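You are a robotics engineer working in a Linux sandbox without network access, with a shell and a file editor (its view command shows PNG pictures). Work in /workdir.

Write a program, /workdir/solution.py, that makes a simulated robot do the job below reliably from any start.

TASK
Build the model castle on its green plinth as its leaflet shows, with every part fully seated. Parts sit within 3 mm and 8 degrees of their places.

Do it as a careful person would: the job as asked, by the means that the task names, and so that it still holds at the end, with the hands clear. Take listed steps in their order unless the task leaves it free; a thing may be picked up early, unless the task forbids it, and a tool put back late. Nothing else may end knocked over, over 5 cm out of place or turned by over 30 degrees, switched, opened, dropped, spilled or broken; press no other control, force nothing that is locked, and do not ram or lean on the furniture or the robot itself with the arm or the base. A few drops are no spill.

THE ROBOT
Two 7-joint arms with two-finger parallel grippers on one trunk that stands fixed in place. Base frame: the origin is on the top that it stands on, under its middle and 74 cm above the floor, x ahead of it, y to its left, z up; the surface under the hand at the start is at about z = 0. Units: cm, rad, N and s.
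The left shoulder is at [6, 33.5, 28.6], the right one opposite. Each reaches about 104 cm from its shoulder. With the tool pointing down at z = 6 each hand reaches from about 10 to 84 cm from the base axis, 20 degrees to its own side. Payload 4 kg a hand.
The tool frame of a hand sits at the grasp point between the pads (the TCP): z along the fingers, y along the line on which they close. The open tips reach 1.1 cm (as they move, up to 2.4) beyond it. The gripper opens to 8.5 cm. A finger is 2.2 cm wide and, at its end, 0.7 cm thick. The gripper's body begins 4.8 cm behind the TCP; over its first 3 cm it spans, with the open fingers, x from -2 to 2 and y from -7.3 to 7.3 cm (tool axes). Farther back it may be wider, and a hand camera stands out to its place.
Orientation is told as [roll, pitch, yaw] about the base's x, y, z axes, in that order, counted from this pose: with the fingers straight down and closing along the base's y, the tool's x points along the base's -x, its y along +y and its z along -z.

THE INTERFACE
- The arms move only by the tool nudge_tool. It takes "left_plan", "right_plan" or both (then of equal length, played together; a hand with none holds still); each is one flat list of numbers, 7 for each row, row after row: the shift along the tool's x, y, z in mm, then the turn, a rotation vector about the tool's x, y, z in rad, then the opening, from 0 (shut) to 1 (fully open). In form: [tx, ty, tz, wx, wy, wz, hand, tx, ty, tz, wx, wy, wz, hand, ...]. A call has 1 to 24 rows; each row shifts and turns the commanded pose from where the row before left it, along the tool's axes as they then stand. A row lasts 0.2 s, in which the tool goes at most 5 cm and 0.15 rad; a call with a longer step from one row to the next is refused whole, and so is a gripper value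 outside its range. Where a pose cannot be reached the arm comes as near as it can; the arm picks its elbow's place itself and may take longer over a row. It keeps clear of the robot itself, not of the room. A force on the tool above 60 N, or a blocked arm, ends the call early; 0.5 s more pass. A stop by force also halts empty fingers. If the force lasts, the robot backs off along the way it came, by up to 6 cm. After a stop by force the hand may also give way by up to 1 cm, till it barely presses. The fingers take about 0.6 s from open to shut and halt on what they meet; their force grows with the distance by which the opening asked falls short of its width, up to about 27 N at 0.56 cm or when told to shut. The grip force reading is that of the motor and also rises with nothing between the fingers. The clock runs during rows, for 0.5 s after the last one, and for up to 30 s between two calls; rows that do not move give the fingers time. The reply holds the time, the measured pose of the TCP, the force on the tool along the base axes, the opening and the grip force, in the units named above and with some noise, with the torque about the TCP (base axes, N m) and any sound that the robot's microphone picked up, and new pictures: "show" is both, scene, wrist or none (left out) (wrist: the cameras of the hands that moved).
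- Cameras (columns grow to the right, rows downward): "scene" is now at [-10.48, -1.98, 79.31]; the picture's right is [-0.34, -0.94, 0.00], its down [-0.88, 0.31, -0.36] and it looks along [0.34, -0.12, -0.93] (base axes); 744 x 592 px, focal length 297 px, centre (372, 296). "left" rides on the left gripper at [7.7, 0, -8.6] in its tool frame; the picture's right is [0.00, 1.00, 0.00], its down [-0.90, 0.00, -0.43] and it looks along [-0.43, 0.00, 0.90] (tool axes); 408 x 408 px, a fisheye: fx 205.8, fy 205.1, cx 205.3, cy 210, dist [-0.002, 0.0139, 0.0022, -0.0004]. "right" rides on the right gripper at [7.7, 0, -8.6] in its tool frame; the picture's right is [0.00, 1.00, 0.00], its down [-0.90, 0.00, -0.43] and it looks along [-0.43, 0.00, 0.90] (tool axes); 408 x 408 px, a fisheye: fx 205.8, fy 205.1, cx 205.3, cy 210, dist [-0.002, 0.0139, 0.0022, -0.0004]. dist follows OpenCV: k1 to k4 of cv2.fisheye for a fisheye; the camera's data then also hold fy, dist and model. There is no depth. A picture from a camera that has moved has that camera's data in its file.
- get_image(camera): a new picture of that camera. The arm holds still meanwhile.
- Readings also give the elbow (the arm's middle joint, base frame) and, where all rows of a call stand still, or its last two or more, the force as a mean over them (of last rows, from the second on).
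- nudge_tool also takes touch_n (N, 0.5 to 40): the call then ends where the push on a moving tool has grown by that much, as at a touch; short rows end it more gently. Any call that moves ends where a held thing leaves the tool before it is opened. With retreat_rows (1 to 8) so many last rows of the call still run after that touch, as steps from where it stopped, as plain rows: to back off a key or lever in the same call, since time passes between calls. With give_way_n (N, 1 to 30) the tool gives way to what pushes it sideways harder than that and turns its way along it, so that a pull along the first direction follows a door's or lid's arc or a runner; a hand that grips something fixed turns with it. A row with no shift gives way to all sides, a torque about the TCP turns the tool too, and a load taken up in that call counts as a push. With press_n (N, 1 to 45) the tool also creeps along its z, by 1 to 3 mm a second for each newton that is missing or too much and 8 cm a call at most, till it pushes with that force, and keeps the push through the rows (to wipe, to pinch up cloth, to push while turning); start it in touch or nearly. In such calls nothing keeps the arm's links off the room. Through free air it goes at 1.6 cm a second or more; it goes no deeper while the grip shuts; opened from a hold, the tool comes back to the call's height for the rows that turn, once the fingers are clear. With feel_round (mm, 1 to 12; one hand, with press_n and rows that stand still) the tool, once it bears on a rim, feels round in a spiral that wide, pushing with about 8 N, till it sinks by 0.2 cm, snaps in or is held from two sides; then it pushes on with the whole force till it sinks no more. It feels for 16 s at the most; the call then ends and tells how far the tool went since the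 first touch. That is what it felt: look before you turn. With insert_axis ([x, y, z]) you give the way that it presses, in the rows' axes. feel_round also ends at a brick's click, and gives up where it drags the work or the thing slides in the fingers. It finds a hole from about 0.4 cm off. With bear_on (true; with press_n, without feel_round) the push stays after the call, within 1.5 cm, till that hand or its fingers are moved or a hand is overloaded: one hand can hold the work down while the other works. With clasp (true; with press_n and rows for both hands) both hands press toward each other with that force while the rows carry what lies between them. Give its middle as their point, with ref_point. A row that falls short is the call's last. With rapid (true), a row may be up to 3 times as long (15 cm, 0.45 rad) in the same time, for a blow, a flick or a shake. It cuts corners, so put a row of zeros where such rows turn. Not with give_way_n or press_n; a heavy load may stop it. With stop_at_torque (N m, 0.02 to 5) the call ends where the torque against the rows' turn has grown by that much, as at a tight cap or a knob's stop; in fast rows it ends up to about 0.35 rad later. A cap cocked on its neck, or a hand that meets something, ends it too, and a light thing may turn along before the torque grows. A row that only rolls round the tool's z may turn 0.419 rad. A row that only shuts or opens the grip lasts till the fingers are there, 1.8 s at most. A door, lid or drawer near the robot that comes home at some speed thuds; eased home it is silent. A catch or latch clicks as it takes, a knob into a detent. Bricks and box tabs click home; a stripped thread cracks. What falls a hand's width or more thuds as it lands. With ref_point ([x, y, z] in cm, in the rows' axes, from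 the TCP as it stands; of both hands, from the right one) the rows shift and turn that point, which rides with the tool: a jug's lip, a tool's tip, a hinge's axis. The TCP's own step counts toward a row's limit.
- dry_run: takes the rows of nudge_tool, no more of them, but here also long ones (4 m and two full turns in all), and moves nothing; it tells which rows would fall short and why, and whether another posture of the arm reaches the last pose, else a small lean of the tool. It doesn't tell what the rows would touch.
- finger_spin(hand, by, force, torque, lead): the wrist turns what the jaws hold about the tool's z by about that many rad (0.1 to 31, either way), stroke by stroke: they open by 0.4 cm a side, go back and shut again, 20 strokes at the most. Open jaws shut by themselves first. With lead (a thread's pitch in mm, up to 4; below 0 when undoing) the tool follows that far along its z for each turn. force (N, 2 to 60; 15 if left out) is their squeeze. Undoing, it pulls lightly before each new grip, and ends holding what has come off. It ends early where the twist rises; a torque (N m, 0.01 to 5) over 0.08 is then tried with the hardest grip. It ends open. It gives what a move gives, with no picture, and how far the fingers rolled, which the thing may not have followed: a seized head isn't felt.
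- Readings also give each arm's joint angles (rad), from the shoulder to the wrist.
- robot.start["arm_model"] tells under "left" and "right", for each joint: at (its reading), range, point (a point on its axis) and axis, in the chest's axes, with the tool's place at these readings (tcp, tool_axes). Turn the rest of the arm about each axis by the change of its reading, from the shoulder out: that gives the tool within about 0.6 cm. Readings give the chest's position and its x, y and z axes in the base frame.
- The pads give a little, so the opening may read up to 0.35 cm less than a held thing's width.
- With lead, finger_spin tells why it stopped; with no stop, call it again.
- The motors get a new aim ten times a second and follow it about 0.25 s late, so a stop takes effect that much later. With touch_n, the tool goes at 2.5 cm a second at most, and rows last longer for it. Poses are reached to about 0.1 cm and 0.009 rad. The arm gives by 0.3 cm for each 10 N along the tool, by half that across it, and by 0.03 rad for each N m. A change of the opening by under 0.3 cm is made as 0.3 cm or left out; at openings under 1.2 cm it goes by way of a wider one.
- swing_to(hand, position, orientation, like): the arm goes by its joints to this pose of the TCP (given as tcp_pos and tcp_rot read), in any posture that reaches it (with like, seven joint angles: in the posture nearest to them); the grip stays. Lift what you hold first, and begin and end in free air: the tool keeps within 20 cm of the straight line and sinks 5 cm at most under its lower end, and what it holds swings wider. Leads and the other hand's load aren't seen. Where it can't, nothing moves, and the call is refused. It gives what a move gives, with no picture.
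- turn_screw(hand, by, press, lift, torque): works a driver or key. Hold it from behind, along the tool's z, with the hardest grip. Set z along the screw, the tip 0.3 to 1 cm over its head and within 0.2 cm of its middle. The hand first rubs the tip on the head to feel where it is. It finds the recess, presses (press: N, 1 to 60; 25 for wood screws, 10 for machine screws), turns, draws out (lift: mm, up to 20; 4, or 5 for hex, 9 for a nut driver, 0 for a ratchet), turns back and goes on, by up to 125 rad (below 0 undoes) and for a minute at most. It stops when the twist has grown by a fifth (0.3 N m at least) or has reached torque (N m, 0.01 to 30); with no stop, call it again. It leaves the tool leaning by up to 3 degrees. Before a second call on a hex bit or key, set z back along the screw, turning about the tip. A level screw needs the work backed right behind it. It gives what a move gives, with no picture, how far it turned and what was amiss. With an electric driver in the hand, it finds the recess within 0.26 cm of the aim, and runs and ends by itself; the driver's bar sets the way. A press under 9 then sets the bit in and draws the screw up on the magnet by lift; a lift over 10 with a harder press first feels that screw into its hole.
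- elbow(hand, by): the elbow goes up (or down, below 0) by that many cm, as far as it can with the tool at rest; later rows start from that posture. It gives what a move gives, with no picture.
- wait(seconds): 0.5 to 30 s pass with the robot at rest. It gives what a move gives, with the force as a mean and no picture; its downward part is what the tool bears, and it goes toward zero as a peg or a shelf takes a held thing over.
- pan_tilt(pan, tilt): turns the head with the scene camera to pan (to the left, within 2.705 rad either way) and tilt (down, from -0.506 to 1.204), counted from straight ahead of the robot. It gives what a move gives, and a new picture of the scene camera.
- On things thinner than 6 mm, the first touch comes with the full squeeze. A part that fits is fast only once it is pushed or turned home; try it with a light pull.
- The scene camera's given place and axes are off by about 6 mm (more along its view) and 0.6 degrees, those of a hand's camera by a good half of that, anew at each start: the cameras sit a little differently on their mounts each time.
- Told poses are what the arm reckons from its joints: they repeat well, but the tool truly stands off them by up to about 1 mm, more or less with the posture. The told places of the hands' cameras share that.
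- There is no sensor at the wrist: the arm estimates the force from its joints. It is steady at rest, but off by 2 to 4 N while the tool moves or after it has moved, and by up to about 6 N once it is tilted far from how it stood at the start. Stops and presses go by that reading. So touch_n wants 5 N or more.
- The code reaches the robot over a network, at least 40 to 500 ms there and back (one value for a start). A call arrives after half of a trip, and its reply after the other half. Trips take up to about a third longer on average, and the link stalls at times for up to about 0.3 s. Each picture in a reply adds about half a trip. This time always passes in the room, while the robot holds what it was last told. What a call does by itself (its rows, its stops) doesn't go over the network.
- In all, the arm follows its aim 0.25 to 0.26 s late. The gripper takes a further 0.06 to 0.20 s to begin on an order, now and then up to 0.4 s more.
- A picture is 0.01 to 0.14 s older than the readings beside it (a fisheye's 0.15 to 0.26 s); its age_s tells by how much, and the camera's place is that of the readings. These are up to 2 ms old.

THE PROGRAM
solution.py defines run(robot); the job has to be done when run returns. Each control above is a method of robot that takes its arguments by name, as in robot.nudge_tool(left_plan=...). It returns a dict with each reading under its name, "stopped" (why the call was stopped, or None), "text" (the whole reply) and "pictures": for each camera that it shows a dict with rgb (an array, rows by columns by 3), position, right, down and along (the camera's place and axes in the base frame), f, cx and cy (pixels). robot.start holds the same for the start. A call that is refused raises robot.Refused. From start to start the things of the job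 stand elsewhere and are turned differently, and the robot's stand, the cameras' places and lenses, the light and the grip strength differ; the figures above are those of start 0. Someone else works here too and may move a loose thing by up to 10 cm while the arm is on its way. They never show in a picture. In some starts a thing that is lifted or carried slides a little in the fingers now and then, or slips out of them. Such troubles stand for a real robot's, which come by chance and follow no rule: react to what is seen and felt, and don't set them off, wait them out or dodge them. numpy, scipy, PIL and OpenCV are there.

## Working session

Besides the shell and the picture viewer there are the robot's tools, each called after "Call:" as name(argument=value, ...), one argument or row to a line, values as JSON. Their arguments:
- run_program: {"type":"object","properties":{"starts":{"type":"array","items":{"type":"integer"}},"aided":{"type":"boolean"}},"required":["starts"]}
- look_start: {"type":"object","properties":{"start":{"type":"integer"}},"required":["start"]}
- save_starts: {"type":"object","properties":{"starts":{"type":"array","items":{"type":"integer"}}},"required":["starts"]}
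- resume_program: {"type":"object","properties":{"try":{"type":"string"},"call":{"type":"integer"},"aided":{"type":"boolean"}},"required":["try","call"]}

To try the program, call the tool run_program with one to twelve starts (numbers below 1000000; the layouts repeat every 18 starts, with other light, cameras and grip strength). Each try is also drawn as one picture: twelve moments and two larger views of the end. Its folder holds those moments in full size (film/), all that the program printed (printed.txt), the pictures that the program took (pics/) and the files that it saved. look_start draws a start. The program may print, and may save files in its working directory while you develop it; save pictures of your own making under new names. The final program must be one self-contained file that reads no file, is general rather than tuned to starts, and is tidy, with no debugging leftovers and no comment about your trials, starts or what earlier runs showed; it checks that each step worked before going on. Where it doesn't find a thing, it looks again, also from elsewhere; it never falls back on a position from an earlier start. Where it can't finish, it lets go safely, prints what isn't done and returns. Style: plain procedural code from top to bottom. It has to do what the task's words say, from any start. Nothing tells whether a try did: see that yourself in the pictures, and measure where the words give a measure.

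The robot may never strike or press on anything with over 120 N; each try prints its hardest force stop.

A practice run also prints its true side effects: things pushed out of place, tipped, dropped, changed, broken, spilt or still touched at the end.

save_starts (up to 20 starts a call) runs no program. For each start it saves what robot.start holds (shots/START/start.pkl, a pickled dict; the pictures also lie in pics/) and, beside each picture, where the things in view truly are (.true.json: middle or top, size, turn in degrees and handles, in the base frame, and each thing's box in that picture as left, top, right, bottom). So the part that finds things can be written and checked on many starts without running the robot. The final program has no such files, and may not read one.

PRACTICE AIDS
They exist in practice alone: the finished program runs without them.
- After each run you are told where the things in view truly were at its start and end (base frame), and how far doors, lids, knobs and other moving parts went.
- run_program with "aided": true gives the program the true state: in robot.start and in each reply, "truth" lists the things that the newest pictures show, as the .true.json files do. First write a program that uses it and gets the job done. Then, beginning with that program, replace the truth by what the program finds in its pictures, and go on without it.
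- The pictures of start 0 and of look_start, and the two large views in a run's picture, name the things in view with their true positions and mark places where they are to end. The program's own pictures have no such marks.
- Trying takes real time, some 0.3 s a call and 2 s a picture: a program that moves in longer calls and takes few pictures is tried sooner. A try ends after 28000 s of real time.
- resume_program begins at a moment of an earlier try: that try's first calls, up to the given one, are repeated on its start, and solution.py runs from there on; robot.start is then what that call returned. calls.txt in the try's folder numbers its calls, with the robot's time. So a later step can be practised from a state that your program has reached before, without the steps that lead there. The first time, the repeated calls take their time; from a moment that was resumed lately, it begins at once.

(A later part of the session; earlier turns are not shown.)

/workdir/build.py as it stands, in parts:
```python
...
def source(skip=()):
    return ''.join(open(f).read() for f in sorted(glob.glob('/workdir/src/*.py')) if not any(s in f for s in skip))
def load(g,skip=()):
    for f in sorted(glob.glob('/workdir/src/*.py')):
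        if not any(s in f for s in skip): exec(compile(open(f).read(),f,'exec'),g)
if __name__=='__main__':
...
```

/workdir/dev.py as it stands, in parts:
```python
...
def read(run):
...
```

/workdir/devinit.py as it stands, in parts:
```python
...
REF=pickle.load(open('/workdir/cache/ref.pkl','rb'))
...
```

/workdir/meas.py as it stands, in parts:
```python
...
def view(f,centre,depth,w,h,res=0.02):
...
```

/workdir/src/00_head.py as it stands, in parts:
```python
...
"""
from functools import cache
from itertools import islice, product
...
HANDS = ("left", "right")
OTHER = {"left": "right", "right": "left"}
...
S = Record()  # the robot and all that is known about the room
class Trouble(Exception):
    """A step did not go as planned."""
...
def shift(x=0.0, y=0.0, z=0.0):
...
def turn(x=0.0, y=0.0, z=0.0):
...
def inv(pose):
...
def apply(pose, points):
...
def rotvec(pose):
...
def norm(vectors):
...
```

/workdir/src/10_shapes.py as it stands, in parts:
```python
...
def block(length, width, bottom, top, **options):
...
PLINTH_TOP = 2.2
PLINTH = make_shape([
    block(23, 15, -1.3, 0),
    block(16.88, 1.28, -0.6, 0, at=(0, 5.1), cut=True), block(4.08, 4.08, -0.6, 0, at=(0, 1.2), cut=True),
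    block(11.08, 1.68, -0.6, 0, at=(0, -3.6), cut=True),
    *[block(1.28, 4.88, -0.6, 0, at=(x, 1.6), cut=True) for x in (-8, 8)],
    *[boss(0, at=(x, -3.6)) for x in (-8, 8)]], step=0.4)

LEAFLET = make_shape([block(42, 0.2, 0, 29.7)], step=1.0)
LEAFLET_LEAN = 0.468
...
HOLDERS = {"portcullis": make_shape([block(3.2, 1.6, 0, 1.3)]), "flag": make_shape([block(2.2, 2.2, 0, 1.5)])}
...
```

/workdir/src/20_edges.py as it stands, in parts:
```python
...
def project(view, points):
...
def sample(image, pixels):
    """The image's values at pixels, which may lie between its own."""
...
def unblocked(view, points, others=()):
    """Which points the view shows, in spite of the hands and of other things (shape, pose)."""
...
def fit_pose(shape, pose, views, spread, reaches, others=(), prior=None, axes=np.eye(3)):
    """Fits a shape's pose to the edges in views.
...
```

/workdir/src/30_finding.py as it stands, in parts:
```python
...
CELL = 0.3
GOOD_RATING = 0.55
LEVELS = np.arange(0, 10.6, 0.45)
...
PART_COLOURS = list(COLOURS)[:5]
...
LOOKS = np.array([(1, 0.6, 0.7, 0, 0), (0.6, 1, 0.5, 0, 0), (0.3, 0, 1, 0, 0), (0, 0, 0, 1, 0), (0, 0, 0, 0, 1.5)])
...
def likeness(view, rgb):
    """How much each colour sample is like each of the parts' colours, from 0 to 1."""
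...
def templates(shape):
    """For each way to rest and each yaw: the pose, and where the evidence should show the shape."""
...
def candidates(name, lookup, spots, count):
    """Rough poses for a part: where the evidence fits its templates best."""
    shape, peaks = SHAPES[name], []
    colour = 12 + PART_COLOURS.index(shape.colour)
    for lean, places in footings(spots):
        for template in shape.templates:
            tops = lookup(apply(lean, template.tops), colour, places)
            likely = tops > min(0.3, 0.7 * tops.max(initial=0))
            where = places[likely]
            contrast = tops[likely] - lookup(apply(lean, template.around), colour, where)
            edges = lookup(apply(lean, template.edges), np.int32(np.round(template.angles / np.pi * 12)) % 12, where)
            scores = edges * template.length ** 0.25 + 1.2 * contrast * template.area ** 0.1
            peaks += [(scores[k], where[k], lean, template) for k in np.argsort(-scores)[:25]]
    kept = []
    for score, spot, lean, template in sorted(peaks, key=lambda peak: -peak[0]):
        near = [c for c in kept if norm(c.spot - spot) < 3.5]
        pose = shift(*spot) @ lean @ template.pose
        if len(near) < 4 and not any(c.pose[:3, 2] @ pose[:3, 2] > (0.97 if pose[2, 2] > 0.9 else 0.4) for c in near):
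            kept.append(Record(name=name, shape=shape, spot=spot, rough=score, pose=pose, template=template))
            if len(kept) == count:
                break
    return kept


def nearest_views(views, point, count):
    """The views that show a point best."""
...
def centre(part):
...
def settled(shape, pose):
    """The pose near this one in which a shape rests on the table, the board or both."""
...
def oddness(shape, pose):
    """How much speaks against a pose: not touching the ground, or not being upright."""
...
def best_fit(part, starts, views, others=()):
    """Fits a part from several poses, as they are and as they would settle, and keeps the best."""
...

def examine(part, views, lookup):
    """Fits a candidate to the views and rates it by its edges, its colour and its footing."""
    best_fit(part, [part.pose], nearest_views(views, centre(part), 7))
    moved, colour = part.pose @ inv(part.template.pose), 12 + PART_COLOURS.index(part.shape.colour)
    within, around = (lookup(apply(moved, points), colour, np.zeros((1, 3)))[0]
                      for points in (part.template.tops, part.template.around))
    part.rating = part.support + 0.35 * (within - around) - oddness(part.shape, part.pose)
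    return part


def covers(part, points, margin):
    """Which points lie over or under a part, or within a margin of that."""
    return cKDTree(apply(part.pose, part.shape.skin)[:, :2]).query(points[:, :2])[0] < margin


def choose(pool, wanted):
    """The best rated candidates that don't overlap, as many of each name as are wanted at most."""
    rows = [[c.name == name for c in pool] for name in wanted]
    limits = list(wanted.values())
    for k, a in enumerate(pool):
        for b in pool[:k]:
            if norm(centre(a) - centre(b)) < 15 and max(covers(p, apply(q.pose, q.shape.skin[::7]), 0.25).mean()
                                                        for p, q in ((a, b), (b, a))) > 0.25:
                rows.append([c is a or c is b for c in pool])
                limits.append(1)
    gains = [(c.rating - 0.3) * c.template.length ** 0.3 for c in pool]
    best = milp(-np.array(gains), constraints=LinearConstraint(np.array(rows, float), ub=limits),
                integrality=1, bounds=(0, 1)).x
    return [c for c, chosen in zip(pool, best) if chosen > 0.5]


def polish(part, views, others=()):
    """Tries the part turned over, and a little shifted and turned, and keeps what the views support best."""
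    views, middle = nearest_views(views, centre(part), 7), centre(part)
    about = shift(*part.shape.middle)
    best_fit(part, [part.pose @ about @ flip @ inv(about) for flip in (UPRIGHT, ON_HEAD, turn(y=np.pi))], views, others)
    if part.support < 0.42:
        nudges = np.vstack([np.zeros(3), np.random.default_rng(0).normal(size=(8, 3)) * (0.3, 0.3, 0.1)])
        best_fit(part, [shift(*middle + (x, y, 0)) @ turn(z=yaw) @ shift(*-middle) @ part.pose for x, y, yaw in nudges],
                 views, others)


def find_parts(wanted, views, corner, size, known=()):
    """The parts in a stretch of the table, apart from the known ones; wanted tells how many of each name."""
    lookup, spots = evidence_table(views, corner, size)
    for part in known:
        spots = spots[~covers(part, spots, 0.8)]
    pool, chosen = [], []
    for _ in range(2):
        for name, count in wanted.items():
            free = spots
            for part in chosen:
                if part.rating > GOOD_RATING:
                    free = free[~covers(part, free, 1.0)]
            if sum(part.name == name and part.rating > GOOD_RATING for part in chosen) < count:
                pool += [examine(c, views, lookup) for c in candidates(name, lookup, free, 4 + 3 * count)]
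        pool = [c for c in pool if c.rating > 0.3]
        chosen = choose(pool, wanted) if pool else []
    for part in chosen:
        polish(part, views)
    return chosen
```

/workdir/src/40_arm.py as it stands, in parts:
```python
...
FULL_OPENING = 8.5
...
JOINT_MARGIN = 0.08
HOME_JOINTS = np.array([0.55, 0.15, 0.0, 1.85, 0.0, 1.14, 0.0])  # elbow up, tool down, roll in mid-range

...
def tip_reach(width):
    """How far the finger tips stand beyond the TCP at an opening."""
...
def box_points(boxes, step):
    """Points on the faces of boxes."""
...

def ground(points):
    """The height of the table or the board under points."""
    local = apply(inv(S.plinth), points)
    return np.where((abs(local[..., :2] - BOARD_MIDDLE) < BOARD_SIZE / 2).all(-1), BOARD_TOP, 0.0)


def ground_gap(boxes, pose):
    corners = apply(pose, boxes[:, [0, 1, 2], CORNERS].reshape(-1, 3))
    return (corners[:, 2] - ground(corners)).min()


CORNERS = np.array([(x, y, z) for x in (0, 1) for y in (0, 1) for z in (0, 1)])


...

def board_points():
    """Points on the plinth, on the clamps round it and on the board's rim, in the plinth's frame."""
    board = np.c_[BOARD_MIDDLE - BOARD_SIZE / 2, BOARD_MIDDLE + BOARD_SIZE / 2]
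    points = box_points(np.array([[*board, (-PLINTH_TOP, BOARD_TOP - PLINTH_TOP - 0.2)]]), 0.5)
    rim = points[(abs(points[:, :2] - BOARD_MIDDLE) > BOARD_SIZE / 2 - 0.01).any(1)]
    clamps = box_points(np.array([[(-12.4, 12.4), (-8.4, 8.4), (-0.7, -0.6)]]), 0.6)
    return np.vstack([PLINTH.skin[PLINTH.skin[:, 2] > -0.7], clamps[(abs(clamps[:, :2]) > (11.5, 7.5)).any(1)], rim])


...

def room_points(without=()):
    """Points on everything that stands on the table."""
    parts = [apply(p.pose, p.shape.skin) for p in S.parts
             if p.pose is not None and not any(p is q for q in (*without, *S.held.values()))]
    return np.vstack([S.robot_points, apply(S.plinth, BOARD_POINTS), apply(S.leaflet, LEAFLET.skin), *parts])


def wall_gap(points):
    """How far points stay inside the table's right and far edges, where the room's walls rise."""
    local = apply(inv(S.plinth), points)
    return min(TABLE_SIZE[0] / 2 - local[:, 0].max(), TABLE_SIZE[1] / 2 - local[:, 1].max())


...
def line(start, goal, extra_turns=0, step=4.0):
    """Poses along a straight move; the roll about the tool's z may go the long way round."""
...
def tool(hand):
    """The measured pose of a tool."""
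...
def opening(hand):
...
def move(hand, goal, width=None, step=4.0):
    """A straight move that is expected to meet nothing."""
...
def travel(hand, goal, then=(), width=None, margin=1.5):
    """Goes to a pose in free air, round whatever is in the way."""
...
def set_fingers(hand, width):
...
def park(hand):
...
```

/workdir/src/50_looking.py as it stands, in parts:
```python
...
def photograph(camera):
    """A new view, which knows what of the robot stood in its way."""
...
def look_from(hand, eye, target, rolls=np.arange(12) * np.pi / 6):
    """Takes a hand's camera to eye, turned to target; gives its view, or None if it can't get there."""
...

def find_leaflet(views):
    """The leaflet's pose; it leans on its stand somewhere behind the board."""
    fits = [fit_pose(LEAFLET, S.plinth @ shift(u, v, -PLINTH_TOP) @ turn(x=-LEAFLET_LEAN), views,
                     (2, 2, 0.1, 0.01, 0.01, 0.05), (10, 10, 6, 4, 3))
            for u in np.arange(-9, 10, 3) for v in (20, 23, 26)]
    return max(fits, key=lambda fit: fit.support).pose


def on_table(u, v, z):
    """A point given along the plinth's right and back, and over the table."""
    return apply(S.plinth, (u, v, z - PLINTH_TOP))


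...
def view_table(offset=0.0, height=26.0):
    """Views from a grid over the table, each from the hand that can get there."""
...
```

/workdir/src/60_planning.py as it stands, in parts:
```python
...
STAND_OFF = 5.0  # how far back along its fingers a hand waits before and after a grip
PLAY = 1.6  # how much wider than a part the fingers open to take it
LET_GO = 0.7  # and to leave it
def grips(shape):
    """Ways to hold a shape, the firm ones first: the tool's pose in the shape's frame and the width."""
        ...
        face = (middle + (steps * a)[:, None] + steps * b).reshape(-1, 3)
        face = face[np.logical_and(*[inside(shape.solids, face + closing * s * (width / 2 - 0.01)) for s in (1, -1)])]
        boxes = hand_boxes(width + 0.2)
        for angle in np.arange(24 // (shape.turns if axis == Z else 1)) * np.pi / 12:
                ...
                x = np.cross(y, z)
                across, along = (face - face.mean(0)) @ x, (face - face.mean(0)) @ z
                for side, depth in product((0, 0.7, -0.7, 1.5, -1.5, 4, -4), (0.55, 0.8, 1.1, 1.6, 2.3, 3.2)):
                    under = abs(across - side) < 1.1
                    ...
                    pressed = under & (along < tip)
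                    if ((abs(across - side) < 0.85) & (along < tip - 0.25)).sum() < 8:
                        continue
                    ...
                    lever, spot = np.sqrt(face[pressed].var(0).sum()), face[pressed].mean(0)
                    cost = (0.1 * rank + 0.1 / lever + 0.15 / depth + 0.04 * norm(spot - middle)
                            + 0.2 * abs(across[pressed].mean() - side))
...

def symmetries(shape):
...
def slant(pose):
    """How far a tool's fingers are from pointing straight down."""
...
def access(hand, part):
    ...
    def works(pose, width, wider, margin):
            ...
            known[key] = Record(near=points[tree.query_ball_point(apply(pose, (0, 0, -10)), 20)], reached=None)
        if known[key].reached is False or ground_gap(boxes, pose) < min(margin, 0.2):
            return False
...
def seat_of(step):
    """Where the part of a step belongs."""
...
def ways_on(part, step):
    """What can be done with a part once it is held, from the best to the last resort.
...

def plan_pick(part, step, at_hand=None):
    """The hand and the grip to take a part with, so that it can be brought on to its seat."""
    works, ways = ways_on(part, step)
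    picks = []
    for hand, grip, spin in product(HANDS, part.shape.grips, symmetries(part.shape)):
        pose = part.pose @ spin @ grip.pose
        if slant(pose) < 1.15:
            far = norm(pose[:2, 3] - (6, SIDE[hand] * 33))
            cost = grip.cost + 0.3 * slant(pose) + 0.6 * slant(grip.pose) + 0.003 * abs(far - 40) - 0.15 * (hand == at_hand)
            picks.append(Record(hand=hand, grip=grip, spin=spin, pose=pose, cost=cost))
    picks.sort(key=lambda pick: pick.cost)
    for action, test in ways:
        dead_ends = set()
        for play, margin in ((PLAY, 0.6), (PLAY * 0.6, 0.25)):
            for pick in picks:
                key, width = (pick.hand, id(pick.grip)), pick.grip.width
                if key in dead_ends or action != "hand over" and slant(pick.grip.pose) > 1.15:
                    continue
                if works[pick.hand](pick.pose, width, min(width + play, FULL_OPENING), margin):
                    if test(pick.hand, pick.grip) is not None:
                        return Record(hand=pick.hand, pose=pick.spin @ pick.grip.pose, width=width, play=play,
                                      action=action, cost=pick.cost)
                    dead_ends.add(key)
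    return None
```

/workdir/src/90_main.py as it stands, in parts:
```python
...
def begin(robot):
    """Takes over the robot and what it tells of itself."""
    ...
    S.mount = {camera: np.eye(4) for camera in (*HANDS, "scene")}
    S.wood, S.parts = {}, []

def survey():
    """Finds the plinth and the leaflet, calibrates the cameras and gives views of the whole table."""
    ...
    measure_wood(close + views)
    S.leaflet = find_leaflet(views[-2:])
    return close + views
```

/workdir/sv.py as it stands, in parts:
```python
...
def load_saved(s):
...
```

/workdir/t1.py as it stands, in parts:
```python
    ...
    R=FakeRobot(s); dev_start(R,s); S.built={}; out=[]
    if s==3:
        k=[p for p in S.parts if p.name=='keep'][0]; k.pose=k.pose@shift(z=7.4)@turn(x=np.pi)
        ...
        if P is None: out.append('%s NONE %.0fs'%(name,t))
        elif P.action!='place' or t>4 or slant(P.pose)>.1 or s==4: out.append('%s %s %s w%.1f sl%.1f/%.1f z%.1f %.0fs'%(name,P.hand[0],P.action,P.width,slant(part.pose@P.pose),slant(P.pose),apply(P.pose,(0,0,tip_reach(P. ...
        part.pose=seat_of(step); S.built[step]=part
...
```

View /workdir/v/a.png

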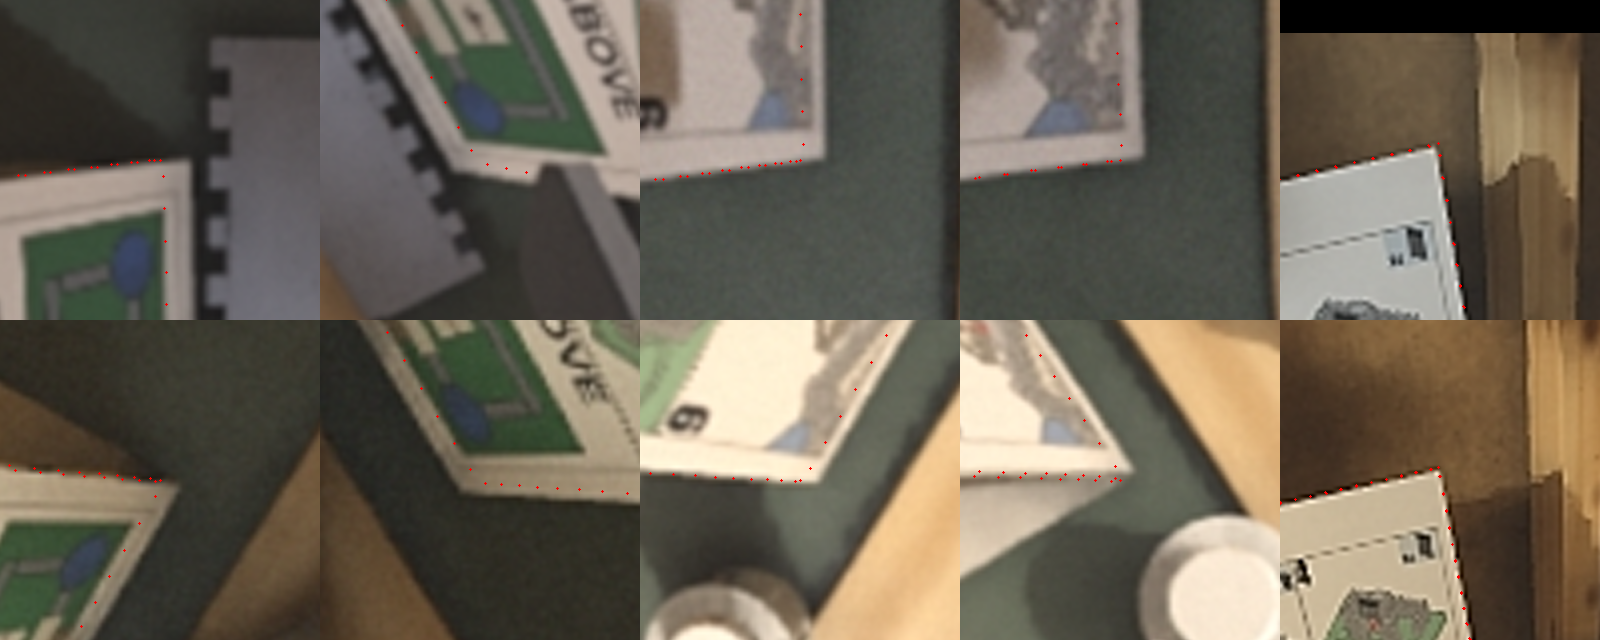

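```bash
cd /workdir && python3 - <<'E'
s=open('src/10_shapes.py').read()
s=s.replace("block(42, 0.2, 0, 29.7)","block(42, 0.1, 0, 30.2)")
open('src/10_shapes.py','w').write(s)
s=open('src/50_looking.py').read()
a=s.index('def find_leaflet'); b=s.index('def on_table')
s=s[:a]+'''def find_leaflet(views):
    """The leaflet's pose; it leans on its stand somewhere behind the board."""
    spread, from_head = (2, 2, 0.003, 0.01, 0.001, 0.05), [view for view in views if view.camera == "scene"]
    fits = [fit_pose(LEAFLET, S.plinth @ shift(u, v, -PLINTH_TOP) @ turn(x=-LEAFLET_LEAN), from_head, spread, (10, 10, 6, 4))
            for u in np.arange(-9, 10, 3) for v in (20, 23, 26)]
    return fit_pose(LEAFLET, max(fits, key=lambda fit: fit.support).pose, views, spread, (12, 8, 5, 3)).pose


'''+s[b:]
open('src/50_looking.py','w').write(s)
s=open('src/90_main.py').read()
s=s.replace("find_leaflet(views[-2:])","find_leaflet(views)").replace("S.wood, S.parts = {}, []","S.wood, S.parts, S.holders, S.built = {}, [], [], {}")
open('src/90_main.py','w').write(s)
s=open('src/40_arm.py').read()
a=s.index('def board_points'); b=s.index('def wall_gap')
s=s[:a]+'''def room_points(without=()):
    """Points on everything that stands on the table."""
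    things = [p for p in S.parts + S.holders if p.pose is not None and not any(p is q for q in (*without, *S.held.values()))]
    clamps = box_points(np.array([[(-12.4, 12.4), (-8.4, 8.4), (-0.7, -0.6)]]), 1.0)
    plinth = apply(S.plinth, np.vstack([PLINTH.skin[PLINTH.skin[:, 2] > -0.5], clamps]))
    leaflet = apply(S.leaflet, LEAFLET.skin)
    stand = [leaflet[abs(LEAFLET.skin[:, 0]) > 20.7] * (1, 1, share) for share in np.arange(0, 1, 0.1)]
    return np.vstack([S.robot_points, plinth, leaflet, *stand, *[apply(p.pose, p.shape.skin) for p in things]])


'''+s[b:]
s=s.replace('''    corners = apply(pose, boxes[:, [0, 1, 2], CORNERS].reshape(-1, 3))
    return (corners[:, 2] - ground(corners)).min()


CORNERS = np.array([(x, y, z) for x in (0, 1) for y in (0, 1) for z in (0, 1)])
''','''    """How far boxes that ride with a pose stay above the table and the board."""
    points = apply(pose, (boxes[:, None, :, 0] + BOX_EDGES * np.diff(boxes)[:, None, :, 0]).reshape(-1, 3))
    return (points[:, 2] - ground(points)).min()
''')
s=s.replace('''HOME_JOINTS = ''','''CORNERS = np.array(list(product((0, 1), repeat=3)))
BOX_EDGES = np.array([p for p in product(np.linspace(0, 1, 8), repeat=3) if sum(c in (0, 1) for c in p) >= 2])
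HOME_JOINTS = ''',1)
open('src/40_arm.py','w').write(s)
s=open('src/60_planning.py').read()
s=s.replace("(0, 0.7, -0.7, 1.5, -1.5, 4, -4), (0.55, 0.8, 1.1, 1.6, 2.3, 3.2)","(0, 0.7, -0.7, 1.5, -1.5, 4, -4, 7, -7), (0.22, 0.5, 0.75, 1.1, 1.6, 2.3, 3.1)")
s=s.replace("if ((abs(across - side) < 0.85) & (along < tip - 0.25)).sum() < 8:","if (pressed & (abs(across - side) < 0.85)).sum() < 15:")
s=s.replace("0.1 / lever + 0.15 / depth","0.1 / min(lever, 0.85) + 0.15 / min(depth, 2.3)")
s=s.replace("ground_gap(boxes, pose) < min(margin, 0.2)","ground_gap(boxes, pose) < min(margin - 0.15, 0.18)")
a=s.index('def plan_pick')
s=s[:a]+'''def plan_pick(part, step, at_hand=None):
    """The hand and the grip to take a part with, so that it can be brought on to its seat; or None."""
    works, ways = ways_on(part, step)
    picks = []
    for hand, grip, spin in product(HANDS, part.shape.grips, symmetries(part.shape)):
        pose = part.pose @ spin @ grip.pose
        if slant(pose) < 1.15:
            far = norm(pose[:2, 3] - (6, SIDE[hand] * 33))
            cost = grip.cost + 0.3 * slant(pose) + 0.6 * slant(grip.pose) + 0.003 * abs(far - 40) - 0.15 * (hand == at_hand)
            picks += [Record(hand=hand, grip=grip, spin=spin, pose=pose, play=play, margin=margin, cost=cost + extra)
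                      for play, margin, extra in ((PLAY, 0.6, 0), (1.0, 0.35, 0.2), (0.7, 0.15, 1.0))]
    picks.sort(key=lambda pick: pick.cost)
    for last_resort in (False, True):
        for action, test in ways:
            dead_ends = set()
            for pick in picks:
                key, width = (pick.hand, id(pick.grip)), pick.grip.width
                if key in dead_ends or (pick.margin < 0.2 or pick.grip.cost > 1.0) != last_resort:
                    continue
                if action != "hand over" and slant(pick.grip.pose) > 1.15:
                    continue
                if works[pick.hand](pick.pose, width, min(width + pick.play, FULL_OPENING), pick.margin):
                    if test(pick.hand, pick.grip) is not None:
                        return Record(hand=pick.hand, pose=pick.spin @ pick.grip.pose, width=width, play=pick.play,
                                      action=action, cost=pick.grip.cost)
                    dead_ends.add(key)
    return None
'''
open('src/60_planning.py','w').write(s)
s=open('t1.py').read()
s=s.replace("    if s==3:","    S.holders=[Record(shape=HOLDERS[p.name],pose=p.pose) for p in S.parts if p.name in HOLDERS]\n    if s==3:\n        S.leaflet=shift(53.9,1,0)@turn(z=-np.pi/2)@turn(x=-.468)")
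s=s.replace("z%.1f %.0fs'%(name,","z%.1f c%.1f %.0fs'%(name,").replace("tip_reach(P.width)))[2],t)","tip_reach(P.width)))[2],P.cost,t)")
open('t1.py','w').write(s)
E
export OMP_NUM_THREADS=1 OPENBLAS_NUM_THREADS=1; timeout 550 python3 t1.py 4 0 1 2 3 5 6 7 8 > o1 2>&1 & timeout 550 python3 t1.py 9 10 11 12 13 14 15 16 17 > o2 2>&1; wait; cat o1 o2 | cut -c1-800
```

```text
14 [2058, 1869, 881, 1281, 1532, 1991, 624, 639, 444, 688, 1246]
4 short wall r place w1.2 sl0.2/0.0 z1.4 c0.2 0s; short wall r place w1.2 sl0.0/0.0 z1.4 c0.2 0s; long wall r place w1.2 sl0.0/0.0 z1.4 c0.2 0s; keep l place w4.0 sl0.0/0.0 z4.2 c0.3 0s; gate l place w1.6 sl0.0/0.0 z3.4 c0.4 1s; portcullis r place w0.4 sl0.0/0.0 z6.5 c0.5 1s; gatehouse top l place w6.2 sl0.0/0.0 z1.9 c0.3 0s; tower foot r place w4.4 sl0.0/0.0 z0.4 c0.3 2s; tower foot l place w4.4 sl0.0/0.0 z0.4 c0.3 2s; turret r place w5.0 sl0.0/0.0 z1.2 c0.7 1s; turret l place w5.0 sl0.0/0.0 z1.2 c0.7 0s; roof l place w4.8 sl0.2/0.3 z0.5 c0.8 2s; roof l place w4.8 sl0.0/0.0 z0.2 c0.6 0s; battlement r place w4.6 sl0.0/0.0 z0.2 c0.2 0s; flag r place w0.5 sl0.0/0.0 z2.2 c0.2 0s
0 gatehouse top l set down w6.2 sl1.0/0.5 z1.2 c0.2 0s; tower foot r place w4.4 sl0.0/0.3 z1.0 c0.4 3s
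1 turret l hand over w4.4 sl1.0/2.1 z1.9 c0.4 1s; roof l place w4.8 sl0.2/0.3 z0.5 c0.8 2s
2 short wall l set down w1.2 sl0.3/0.5 z2.0 c0.2 4s; keep l set down w4.0 sl0.5/1.0 z3.5 c0.2 1s; tower foot l place w4.4 sl0.3/0.0 z0.4 c0.3 4s; roof r place w4.8 sl0.2/0.3 z0.5 c0.8 3s
3 short wall r hand over w5.1 sl0.2/1.3 z3.2 c0.4 1s; long wall r hand over w4.6 sl0.0/1.6 z2.3 c1.2 1s; keep l set down w4.0 sl1.0/0.5 z5.1 c0.3 1s; gatehouse top l hand over w6.2 sl0.2/1.3 z1.6 c0.3 1s; turret r place w5.0 sl0.1/0.3 z0.5 c0.7 1s; roof r place w4.8 sl0.3/0.3 z0.5 c0.8 2s; roof l place w4.8 sl0.2/0.3 z0.5 c0.8 2s
5 short wall r set down w5.1 sl0.5/0.5 z4.0 c0.7 5s; roof r place w4.8 sl0.1/0.3 z0.5 c0.8 2s
6 short wall r hand over w5.1 sl0.3/1.8 z4.1 c0.6 3s; short wall r set down w5.1 sl0.5/0.5 z1.5 c0.3 3s; gatehouse top l set down w6.2 sl1.0/0.5 z1.2 c0.2 0s; tower foot r place w4.4 sl0.3/0.3 z1.0 c0.4 9s; turret r hand over w4.4 sl1.1/2.1 z1.9 c0.4 1s
7 short wall l hand over w5.1 sl0.0/1.6 z2.6 c0.5 1s; keep r hand over w4.0 sl0.2/1.3 z4.2 c0.2 1s; gatehouse top l place w6.2 sl0.4/0.3 z2.2 c0.4 1s; turret r hand over w4.4 sl0.8/2.4 z1.8 c0.4 3s; roof l place w4.8 sl0.2/0.3 z0.5 c0.8 3s
8 turret l place w5.0 sl0.2/0.3 z1.3 c0.7 2s; turret r hand over w4.4 sl1.1/2.1 z1.9 c0.4 1s; roof l place w4.8 sl0.2/0.3 z0.5 c0.8 3s
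14 [2058, 1869, 881, 1281, 1532, 1991, 624, 639, 444, 688, 1246]
9 short wall l hand over w5.1 sl0.0/1.6 z2.6 c0.5 1s; tower foot r place w4.4 sl0.3/0.3 z1.0 c0.4 10s; roof l set down w4.8 sl0.6/0.8 z1.0 c0.9 7s
10 short wall r place w1.2 sl0.2/0.3 z1.6 c0.2 1s; keep l hand over w4.0 sl0.0/1.6 z-0.3 c0.5 2s; gatehouse top l hand over w6.2 sl0.0/1.6 z0.9 c0.3 4s; tower foot r place w4.4 sl0.0/0.3 z1.0 c0.4 3s
11 keep r place w4.0 sl0.3/0.3 z4.6 c0.3 0s; turret r place w5.0 sl0.0/0.3 z0.5 c0.7 1s
12 gatehouse top l hand over w6.2 sl0.2/1.3 z1.6 c0.3 4s; roof r place w4.8 sl0.0/0.3 z0.5 c0.8 3s; battlement r place w4.6 sl0.3/0.3 z0.5 c0.2 0s
13 keep l hand over w4.0 sl0.0/1.6 z3.7 c0.2 2s; turret l place w5.0 sl0.3/0.3 z1.3 c0.7 2s; roof l place w4.8 sl0.2/0.3 z0.5 c0.8 3s; battlement l place w4.6 sl0.0/0.3 z-0.1 c0.2 0s
14 short wall l hand over w5.1 sl0.2/1.8 z2.5 c0.5 2s
15 short wall l hand over w5.1 sl0.0/1.6 z2.6 c0.5 1s; tower foot l set down w4.4 sl0.0/0.0 z0.4 c0.2 24s; roof l place w4.8 sl0.3/0.3 z0.5 c0.8 2s
16 short wall l set down w5.1 sl0.5/1.0 z1.8 c0.5 1s; gatehouse top r place w2.6 sl0.3/0.3 z2.1 c0.4 1s
17 roof l place w4.8 sl0.3/0.3 z0.5 c0.8 2s
```

```bash
cd /workdir
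python3 - <<'E'
s=open('src/30_finding.py').read()
a=s.index('def examine('); b=s.index('def covers')
s=s[:a]+'''def coloured(shape, pose, views, others=()):
    """The share of a shape's picture in the views that has its colour."""
    points = apply(pose, shape.middle + (shape.skin[::5] - shape.middle) * 0.9)
    shares = [likeness(view, sample(view.smooth, project(view, points)))[unblocked(view, points, others)] for view in views]
    return (np.vstack([np.zeros((1, len(LOOKS))), *shares]) @ LOOKS[PART_COLOURS.index(shape.colour)]).mean()


def rate(part, views, others=()):
    """Rates a fitted part by its edges, its colour and its footing."""
    part.rating = part.support + 0.3 * coloured(part.shape, part.pose, views, others) - oddness(part.shape, part.pose)


def examine(part, views):
    views = nearest_views(views, centre(part), 7)
    best_fit(part, [part.pose], views)
    rate(part, views)
    return part


'''+s[b:]
s=s.replace("examine(c, views, lookup)","examine(c, views)").replace("c.template.length ** 0.3","len(c.shape.skin) ** 0.2").replace(", rough=score, pose=pose, template=template)",", pose=pose)")
s=s.replace('''                 views, others)


def find_parts''','''                 views, others)
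    rate(part, views, others)


def find_parts''')
open('src/30_finding.py','w').write(s)
s=open('src/40_arm.py').read()
a=s.index('def ground(points'); b=s.index('def ground_gap')
s=s[:a]+'''def ground(points):
    """The height of the table, the board or the plinth under points."""
    local = apply(inv(S.plinth), points)[..., :2]
    return np.select([(abs(local) < PLINTH.bounds[:2, 1]).all(-1), (abs(local - BOARD_MIDDLE) < BOARD_SIZE / 2).all(-1)],
                     [PLINTH_TOP, BOARD_TOP])


'''+s[b:]
open('src/40_arm.py','w').write(s)
s=open('build.py').read()
s=s.replace("return ''.join(open(f).read() for f in sorted(glob.glob('/workdir/src/*.py')) if not any(s in f for s in skip))","return ''.join(l for f in sorted(glob.glob('/workdir/src/*.py')) for l in open(f) if not l.strip().startswith('dbg('))")
s=s.replace("def load(g,skip=()):\n","def load(g,skip=()):\n    g.setdefault('dbg',lambda *a: None)\n")
open('build.py','w').write(s)
E
cp t1.py plantest.py
cat > findtest.py <<'E'
import build,time,sys; build.load(globals()); exec(open('sv.py').read())
from collections import Counter
for sh in SHAPES.values(): sh.templates=list(templates(sh))
def dist(sh,p,q):
    N=sh.turns*(5 if sh.turns>4 else 1); k=np.arange(N)*2*np.pi/N; C=sh.bounds[[0,1,2],CORNERS]
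    return min(norm(apply(p@turn(z=a),C)-apply(q,C)).mean() for a in k)
for s in map(int,sys.argv[1:]):
    V=load_saved(s); t=time.time()
    C=find_parts(Counter(n for n,p in REF[s]),V,S.plinth[:2,3]-(32,56),(66,112)); out=[]
    for c in C:
        d=min(dist(c.shape,c.pose,p) for n,p in REF[s] if n==c.name)
        if d>.35 or c.rating<.52: out.append('%s d%.1f r%.2f s%.2f'%(c.name,d,c.rating,c.support))
    pickle.dump([(c.name,c.pose) for c in C],open('cache/found%d.pkl'%s,'wb'))
    print(s,round(time.time()-t),len(C),'; '.join(out),flush=True)
E
cat > src/70_handling.py <<'E'


# ---------------------------------------------------------------- keeping track of the parts

def loose_parts():
    return [p for p in S.parts if not any(p is q for q in (*S.built.values(), *S.held.values()))]


def things_near(point, without):
    """The shapes and poses of what may hide something at a point."""
    return [(p.shape, p.pose) for p in S.parts + S.holders
            if p is not without and p.pose is not None and norm(centre(p) - point) < 14]


def views_round(hand, point, count=3, turn_by=0.0):
    """Close views of a point from several sides, from above anything that may stand there."""
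    views, toward = [], np.arctan2(*(tool(hand)[:2, 3] - point[:2])[::-1]) + turn_by
    for k in range(count):
        for aside, out in ((0, 11), (0.6, 11), (-0.6, 11), (0, 4)):
            angle = toward + 2 * np.pi * k / count + aside
            view = look_from(hand, np.r_[point[:2] + out * np.array([np.cos(angle), np.sin(angle)]), 23], point)
            if view:
                views.append(view)
                break
    return views


def recheck(views, point):
    """Fits the loose parts round a point anew; one that the views don't confirm counts as lost."""
    for part in loose_parts():
        if part.pose is not None and norm(centre(part) - point) < 15:
            seen, others = nearest_views(views, centre(part), 7), things_near(centre(part), part)
            if len(seen) >= 2:
                again = Record(**vars(part))
                best_fit(again, [part.pose], seen, others)
                rate(again, seen, others)
                dbg('recheck', part.name, part.rating, again.rating, again.support, centre(again) - centre(part))
                if again.rating < 0.72 * min(part.rating, 0.7):
                    part.pose, part.last_seen = None, centre(part)
                elif norm(centre(again) - centre(part)) > 0.3:
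                    part.pose, part.views = again.pose, []


def adopt(lost, found, views):
    """Gives lost parts the poses of those that were found."""
    for find in found:
        part = next(p for p in lost if p.pose is None and p.name == find.name)
        part.pose, part.rating, part.support = find.pose, find.rating, find.support
        part.views = nearest_views(views, centre(part), 4)


def find_lost(hand):
    """Looks for the parts whose place is unknown: where they were last seen, then all over the table."""
    for attempt in range(4):
        lost = [p for p in loose_parts() if p.pose is None]
        if not lost:
            return
        if attempt < 2 and lost[0].last_seen is not None:
            spot = lost[0].last_seen * (1, 1, 0)
            park(OTHER[hand])
            views = views_round(hand, spot, 5, attempt)
            corner, size = spot[:2] - 20, (40, 40)
        else:
            views = view_table(offset=(7, -3)[attempt % 2])
            corner, size = S.plinth[:2, 3] - TABLE_SIZE[::-1] / 2, TABLE_SIZE[::-1]
        known = [p for p in S.parts if p.pose is not None]
        found = find_parts(Counter(p.name for p in lost), views, corner, size, known) if views else []
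        dbg('search', attempt, [(f.name, f.rating, centre(f)) for f in found])
        adopt(lost, [f for f in found if f.rating > LEAST_RATING], views)


def inspect(hand, part):
    """Looks closely at a part and at what stands round it."""
    park(OTHER[hand])
    middle = centre(part)
    views = views_round(hand, middle)
    recheck(views, middle)
    if part.pose is not None:
        part.views = views + part.views[:4]
        polish(part, part.views, things_near(middle, part))
        dbg('inspected', part.name, len(views), part.rating, part.support, centre(part) - middle, truth_error(part))
    if any(p.pose is None for p in loose_parts()):
        find_lost(hand)


# ---------------------------------------------------------------- taking and leaving

def holder_of(part):
    return next((hand for hand in HANDS if S.held[hand] is part), None)


def grip_of(part):
    return Record(pose=inv(part.in_hand), width=part.width)


def check_grip(hand):
    """Makes sure that a hand still holds its part."""
    part = S.held[hand]
    if abs(opening(hand) - part.width + 0.05) > min(0.4, part.width * 0.6):
        S.held[hand] = None
        if not holder_of(part):
            part.pose, part.last_seen = None, tool(hand)[:3, 3]
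        raise Trouble(f"the {part.name} is not in the {hand} hand")


def measure_hold(hand, view, trust=1.0):
    """Finds how a part sits between the pads, which leave it free to slide and to turn about their axis."""
    check_grip(hand)
    part, at = S.held[hand], tool(hand)
    spread = np.array([0.2, 0.04, 0.12, 0.006, 0.04, 0.008]) / trust
    fit = fit_pose(part.shape, at @ part.in_hand, [view], spread, (6, 5, 3, 2, 2) if trust < 2 else (3, 2, 2), axes=at[:3, :3])
    dbg('hold', part.name, fit.support, apply(inv(at), apply(fit.pose, part.shape.middle)) - apply(part.in_hand, part.shape.middle), rotvec(inv(at) @ fit.pose @ inv(part.in_hand)), truth_error(part, fit.pose))
    part.in_hand, part.pose = inv(at) @ fit.pose, fit.pose


def feel_toward(hand, goal, step=0.2, width=None):
    """Moves slowly till the tool meets something; tells how far it stayed short of the goal."""
    play(hand, line(S.command[hand], goal, step=step), width, touch_n=6)
    return norm(tool(hand)[:3, 3] - goal[:3, 3])


def close_on(hand, part, hold, width):
    """Goes from the stand-off to a hold on a part and shuts the fingers."""
    start, goal = S.command[hand], part.pose @ hold
    move(hand, goal @ shift(z=-STAND_OFF * 0.8))
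    short = feel_toward(hand, goal, step=0.45)
    dbg('close', part.name, short, S.reading['stopped'])
    if short > 0.35:
        move(hand, start)
        raise Trouble(f"the {hand} hand met something on its way to the {part.name}")
    set_fingers(hand, 0)
    dbg('closed', opening(hand), width, S.reading[hand + '_force'])
    if abs(opening(hand) - width + 0.05) > min(0.4, width * 0.6):
        set_fingers(hand, max(width, opening(hand)) + LET_GO)
        move(hand, start)
        raise Trouble(f"the {hand} hand did not get the {part.name}")


def take(part, pick):
    """Picks a part up."""
    hand, goal = pick.hand, part.pose @ pick.pose
    park(OTHER[hand])
    travel(hand, goal @ shift(z=-STAND_OFF), [goal, shift(z=STAND_OFF) @ goal], pick.width + pick.play, margin=1.0)
    view, others = photograph(hand), things_near(centre(part), part)
    now = fit_pose(part.shape, part.pose, [view], (0.15, 0.15, 0.03, 0.01, 0.01, 0.03), (6, 4, 3, 2), others)
    colour = coloured(part.shape, now.pose, [view], others)
    dbg('before grip', now.support, colour, apply(now.pose, part.shape.middle) - centre(part), truth_error(part, now.pose))
    if now.support + 0.3 * colour < 0.6 * min(part.rating, 0.7):
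        part.views = []
        raise Trouble(f"the {part.name} is not where it was seen")
    part.pose = now.pose
    close_on(hand, part, pick.pose, pick.width)
    S.held[hand], part.in_hand, part.width, part.views = part, inv(pick.pose), pick.width, []
    move(hand, shift(z=STAND_OFF) @ S.command[hand], step=1.0)
    measure_hold(hand, photograph(hand))


def let_go(hand, wider):
    """Opens the fingers and draws them back."""
    part = S.held[hand]
    set_fingers(hand, part.width + wider)
    S.held[hand] = None
    move(hand, S.command[hand] @ shift(z=-STAND_OFF), step=1.5)


def carry_over(hand, part, pose, height):
    """Brings a held part to some height over a pose."""
    park(OTHER[hand])
    goal = pose @ inv(part.in_hand)
    travel(hand, shift(z=height) @ goal, [goal, goal @ shift(z=-STAND_OFF)], margin=1.0)


def set_down(hand, part, pose):
    """Stands a held part on the table."""
    carry_over(hand, part, pose, STAND_OFF)
    measure_hold(hand, photograph(hand))
    move(hand, shift(z=1) @ pose @ inv(part.in_hand), step=2)
    feel_toward(hand, shift(z=-0.3) @ pose @ inv(part.in_hand))
    check_grip(hand)
    part.pose = settled(part.shape, tool(hand) @ part.in_hand)
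    let_go(hand, PLAY)


def hand_over(giver, part, grip, pose):
    """Passes a held part to the other hand."""
    taker = OTHER[giver]
    park(taker)
    goal = pose @ inv(part.in_hand)
    travel(giver, goal, [goal @ shift(z=-STAND_OFF)])
    measure_hold(giver, photograph(giver))
    goal = part.pose @ grip.pose
    travel(taker, goal @ shift(z=-STAND_OFF), [goal], grip.width + PLAY, margin=0.5)
    check_grip(giver)
    now = fit_pose(part.shape, part.pose, [photograph(taker)], (0.12, 0.12, 0.12, 0.02, 0.02, 0.02), (6, 4, 3, 2))
    dbg('offered', now.support, apply(now.pose, part.shape.middle) - centre(part), truth_error(part, now.pose))
    part.pose = now.pose
    close_on(taker, part, grip.pose, grip.width)
    set_fingers(giver, part.width + LET_GO)
    S.held[giver], S.held[taker], part.in_hand, part.width = None, part, inv(grip.pose), grip.width
    move(giver, S.command[giver] @ shift(z=-STAND_OFF), step=1.5)
    park(giver)
    measure_hold(taker, photograph(taker))


# ---------------------------------------------------------------- seating a part

def sight_castle(view, step, trust=1.0):
    """Finds the plinth, and the part that a step goes on, in the view that also shows the held part."""
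    others = things_near(S.plinth[:3, 3], None)
    fit = fit_pose(PLINTH, S.plinth, [view], np.array([0.3, 0.3, 0.03, 0.001, 0.001, 0.01]) / trust,
                   (8, 6, 4, 2, 2) if trust < 2 else (4, 3, 2), others)
    drift = fit.pose @ inv(S.plinth)
    dbg('plinth', fit.support, fit.pose[:3, 3] - S.plinth[:3, 3], rotvec(drift)[2])
    S.plinth = fit.pose
    for part in S.built.values():
        part.pose = drift @ part.pose
    if STEPS[step][1] is not None:
        base = S.built[STEPS[step][1]]
        fit = fit_pose(base.shape, base.pose, [view], (0.05, 0.05, 0.02, 0.002, 0.002, 0.004), (3, 2, 2),
                       things_near(centre(base), base), prior=seat_of(STEPS[step][1]))
        dbg('base', fit.support, apply(fit.pose, base.shape.middle) - apply(seat_of(STEPS[step][1]), base.shape.middle))
        base.pose = fit.pose


def insert(hand, part, step, spin):
    """Lowers a held part into its seat, aiming by the hand's camera and by touch."""
    depth = STEPS[step][3]

    def aim(height):
        return shift(z=height) @ seat_of(step) @ spin @ inv(part.in_hand)

    def sight(trust):
        view = photograph(hand)
        measure_hold(hand, view, trust)
        sight_castle(view, step, trust)

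    def off_seat():
        return apply(inv(seat_of(step)), (tool(hand) @ part.in_hand)[:3, 3])

    skyline = max(apply(p.pose, p.shape.skin)[:, 2].max() for p in (*S.built.values(), Record(pose=S.plinth, shape=PLINTH)))
    carry_over(hand, part, seat_of(step) @ spin, skyline + 2.5 - seat_of(step)[2, 3])
    sight(1)
    move(hand, aim(depth + 0.6), step=1.5)
    for attempt in range(8):
        sight(3)
        move(hand, aim(depth + 0.3))
        dbg('aimed', off_seat(), rotvec(inv(seat_of(step) @ spin) @ tool(hand) @ part.in_hand))
        feel_toward(hand, aim(-0.3), step=0.15)
        check_grip(hand)
        dbg('touch', attempt, off_seat(), S.reading[hand + '_force'], S.reading['stopped'], truth_error(part, None, step))
        if 0.2 < off_seat()[2] and attempt % 2:
            play(hand, [S.command[hand]], press_n=10, feel_round=2)
            dbg('felt', off_seat(), S.reading['stopped'], truth_error(part, None, step))
        if off_seat()[2] < 0.2:
            break
        move(hand, shift(z=depth + 0.5 - off_seat()[2]) @ S.command[hand], step=0.5)
    else:
        raise Trouble(f"the {part.name} does not go in")
    part.pose = seat_of(step) @ spin
    S.built[step] = part
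    let_go(hand, LET_GO)
    view = photograph(hand)
    fit = fit_pose(part.shape, part.pose, [view], (0.1, 0.1, 0.3, 0.03, 0.03, 0.03), (6, 4, 3, 2), things_near(centre(part), part))
    dbg('left', fit.support, apply(inv(part.pose), apply(fit.pose, part.shape.middle)) - part.shape.middle, truth_error(part, None, step))
E
cat >> src/90_main.py <<'E'


def take_stock(views):
    """Finds all the parts of the kit."""
    S.parts = [Record(name=name, shape=SHAPES[name], pose=None, last_seen=None) for name, *_ in STEPS]
    found = find_parts(Counter(p.name for p in S.parts), views, S.plinth[:2, 3] - (32, 56), (66, 112))
    dbg('stock', [(f.name, round(f.rating, 2)) for f in found])
    adopt(S.parts, [f for f in found if f.rating > LEAST_RATING], views)
    find_lost("left")
    S.holders = [Record(shape=HOLDERS[p.name], pose=p.pose) for p in S.parts if p.name in HOLDERS and p.pose is not None]


def fetch(step):
    """Takes up a part for a step."""
    choices = [p for p in loose_parts() if p.name == STEPS[step][0] and p.pose is not None]
    plans = [(part, plan_pick(part, step)) for part in choices]
    plans = [(part, pick) for part, pick in plans if pick]
    if not plans:
        find_lost("left")
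        raise Trouble(f"no {STEPS[step][0]} can be reached")
    part, pick = min(plans, key=lambda plan: plan[1].cost)
    inspect(pick.hand, part)
    pick = plan_pick(part, step, pick.hand) if part.pose is not None else None
    if pick is None:
        raise Trouble(f"the {part.name} can't be taken")
    dbg('pick', pick.hand, pick.action, pick.width, slant(pick.pose), slant(part.pose @ pick.pose))
    take(part, pick)


def bring_on(hand, step):
    """Does the best thing that can be done with the part in a hand."""
    part = S.held[hand]
    for action, test in ways_on(part, step)[1]:
        how = test(hand, grip_of(part))
        if how is not None:
            dbg('action', action)
            if action == "place":
                return insert(hand, part, step, how)
            return set_down(hand, part, how) if action == "set down" else hand_over(hand, part, *how)
    raise Trouble(f"the {part.name} can't be brought on")


def build(step):
    """Carries out one step of the leaflet, trying again where something goes wrong."""
    troubles = 0
    while step not in S.built:
        try:
            hand = next((hand for hand in HANDS if S.held[hand]), None)
            if hand:
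                bring_on(hand, step)
            else:
                fetch(step)
        except Trouble as trouble:
            print(f"{STEPS[step][0]}: {trouble}")
            troubles += 1
            if troubles == 3:
                raise


def run(robot):
    for shape in SHAPES.values():
        shape.templates, shape.grips = list(templates(shape)), grips(shape)
    begin(robot)
    take_stock(survey())
    for step in range(len(STEPS)):
        dbg('STEP', step, STEPS[step][0])
        build(step)
E
sed -i 's/^from functools import cache/from collections import Counter\nfrom functools import cache/' src/00_head.py
sed -i 's/^GOOD_RATING = 0.55/GOOD_RATING, LEAST_RATING = 0.58, 0.38/' src/30_finding.py
export OMP_NUM_THREADS=1 OPENBLAS_NUM_THREADS=1; python3 findtest.py 0 1 2 3 4 > o1 2>&1 & python3 findtest.py 5 6 7 8 > o2 2>&1; wait; cat o1 o2 | cut -c1-400; python3 - <<'E'
import dev,pickle
L=dev.read('/workdir/runs/013_start40'); print(L[0][2]['truth'].keys() if isinstance(L[0][2]['truth'],dict) else L[0][2]['truth'][:1]); 
for n,kw,r in L[20:26]: print(n, list(r)[:3], str(r.get('truth'))[:500])
E
```

```text
0 40 15 flag d1.7 r0.54 s0.22
1 35 15 
2 36 15 roof d0.4 r0.89 s0.60; battlement d0.6 r0.51 s0.33; flag d3.0 r0.49 s0.30
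3 38 15 keep d0.9 r0.69 s0.50; battlement d0.1 r0.49 s0.39
4 28 15 
5 34 15 
6 36 15 
7 40 15 battlement d0.2 r0.52 s0.41
8 34 15 
[{'name': 'long castle wall', 'centre': [42.3, -8.3, 3.2], 'size': [17.1, 1.2, 4.6], 'yaw': -153.0, 'tilt': 0, 'foot_top_z': [0.9, 5.5]}]
nudge_tool ['stopped', 'text', 'time'] [{'name': 'long castle wall', 'centre': [42.3, -8.3, 3.2], 'size': [17.1, 1.2, 4.6], 'yaw': -153.0, 'tilt': 0, 'foot_top_z': [0.9, 5.5]}, {'name': 'short castle wall', 'centre': [15.9, 11.8, 2.8], 'size': [5.1, 1.2, 4.6], 'yaw': 3.0, 'tilt': 13, 'foot_top_z': [-0.1, 5.6]}, {'name': 'short castle wall', 'centre': [38.4, -18.0, 3.2], 'size': [5.1, 1.2, 4.6], 'yaw': -149.0, 'tilt': 0, 'foot_top_z': [0.9, 5.5]}, {'name': 'castle gate', 'centre': [41.0, 33.0, 4.2], 'size': [11.0, 1.6, 6.6], 'yaw': -9
get_image ['stopped', 'text', 'taken'] [{'name': 'long castle wall', 'centre': [42.3, -8.3, 3.2], 'size': [17.1, 1.2, 4.6], 'yaw': -153.0, 'tilt': 0, 'foot_top_z': [0.9, 5.5]}, {'name': 'short castle wall', 'centre': [15.9, 11.8, 2.8], 'size': [5.1, 1.2, 4.6], 'yaw': 3.0, 'tilt': 13, 'foot_top_z': [-0.1, 5.6]}, {'name': 'short castle wall', 'centre': [38.4, -18.0, 3.2], 'size': [5.1, 1.2, 4.6], 'yaw': -149.0, 'tilt': 0, 'foot_top_z': [0.9, 5.5]}, {'name': 'castle gate', 'centre': [41.0, 33.0, 4.2], 'size': [11.0, 1.6, 6.6], 'yaw': -9
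nudge_tool ['stopped', 'text', 'time'] [{'name': 'long castle wall', 'centre': [42.3, -8.3, 3.2], 'size': [17.1, 1.2, 4.6], 'yaw': -153.0, 'tilt': 0, 'foot_top_z': [0.9, 5.5]}, {'name': 'short castle wall', 'centre': [15.9, 11.8, 2.8], 'size': [5.1, 1.2, 4.6], 'yaw': 3.0, 'tilt': 13, 'foot_top_z': [-0.1, 5.6]}, {'name': 'short castle wall', 'centre': [38.4, -18.0, 3.2], 'size': [5.1, 1.2, 4.6], 'yaw': -149.0, 'tilt': 0, 'foot_top_z': [0.9, 5.5]}, {'name': 'castle gate', 'centre': [41.0, 33.0, 4.2], 'size': [11.0, 1.6, 6.6], 'yaw': -9
get_image ['stopped', 'text', 'taken'] [{'name': 'long castle wall', 'centre': [42.3, -8.3, 3.2], 'size': [17.1, 1.2, 4.6], 'yaw': -153.0, 'tilt': 0, 'foot_top_z': [0.9, 5.5]}, {'name': 'short castle wall', 'centre': [15.9, 11.8, 2.8], 'size': [5.1, 1.2, 4.6], 'yaw': 3.0, 'tilt': 13, 'foot_top_z': [-0.1, 5.6]}, {'name': 'short castle wall', 'centre': [38.4, -18.0, 3.2], 'size': [5.1, 1.2, 4.6], 'yaw': -149.0, 'tilt': 0, 'foot_top_z': [0.9, 5.5]}, {'name': 'castle gate', 'centre': [41.0, 33.0, 4.2], 'size': [11.0, 1.6, 6.6], 'yaw': -9
nudge_tool ['stopped', 'text', 'time'] [{'name': 'long castle wall', 'centre': [42.3, -8.3, 3.2], 'size': [17.1, 1.2, 4.6], 'yaw': -153.0, 'tilt': 0, 'foot_top_z': [0.9, 5.5]}, {'name': 'short castle wall', 'centre': [15.9, 11.8, 2.8], 'size': [5.1, 1.2, 4.6], 'yaw': 3.0, 'tilt': 13, 'foot_top_z': [-0.1, 5.6]}, {'name': 'short castle wall', 'centre': [38.4, -18.0, 3.2], 'size': [5.1, 1.2, 4.6], 'yaw': -149.0, 'tilt': 0, 'foot_top_z': [0.9, 5.5]}, {'name': 'castle gate', 'centre': [41.0, 33.0, 4.2], 'size': [11.0, 1.6, 6.6], 'yaw': -9
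get_image ['stopped', 'text', 'taken'] [{'name': 'long castle wall', 'centre': [42.3, -8.3, 3.2], 'size': [17.1, 1.2, 4.6], 'yaw': -153.0, 'tilt': 0, 'foot_top_z': [0.9, 5.5]}, {'name': 'short castle wall', 'centre': [15.9, 11.8, 2.8], 'size': [5.1, 1.2, 4.6], 'yaw': 3.0, 'tilt': 13, 'foot_top_z': [-0.1, 5.6]}, {'name': 'short castle wall', 'centre': [38.4, -18.0, 3.2], 'size': [5.1, 1.2, 4.6], 'yaw': -149.0, 'tilt': 0, 'foot_top_z': [0.9, 5.5]}, {'name': 'castle gate', 'centre': [41.0, 33.0, 4.2], 'size': [11.0, 1.6, 6.6], 'yaw': -9
```

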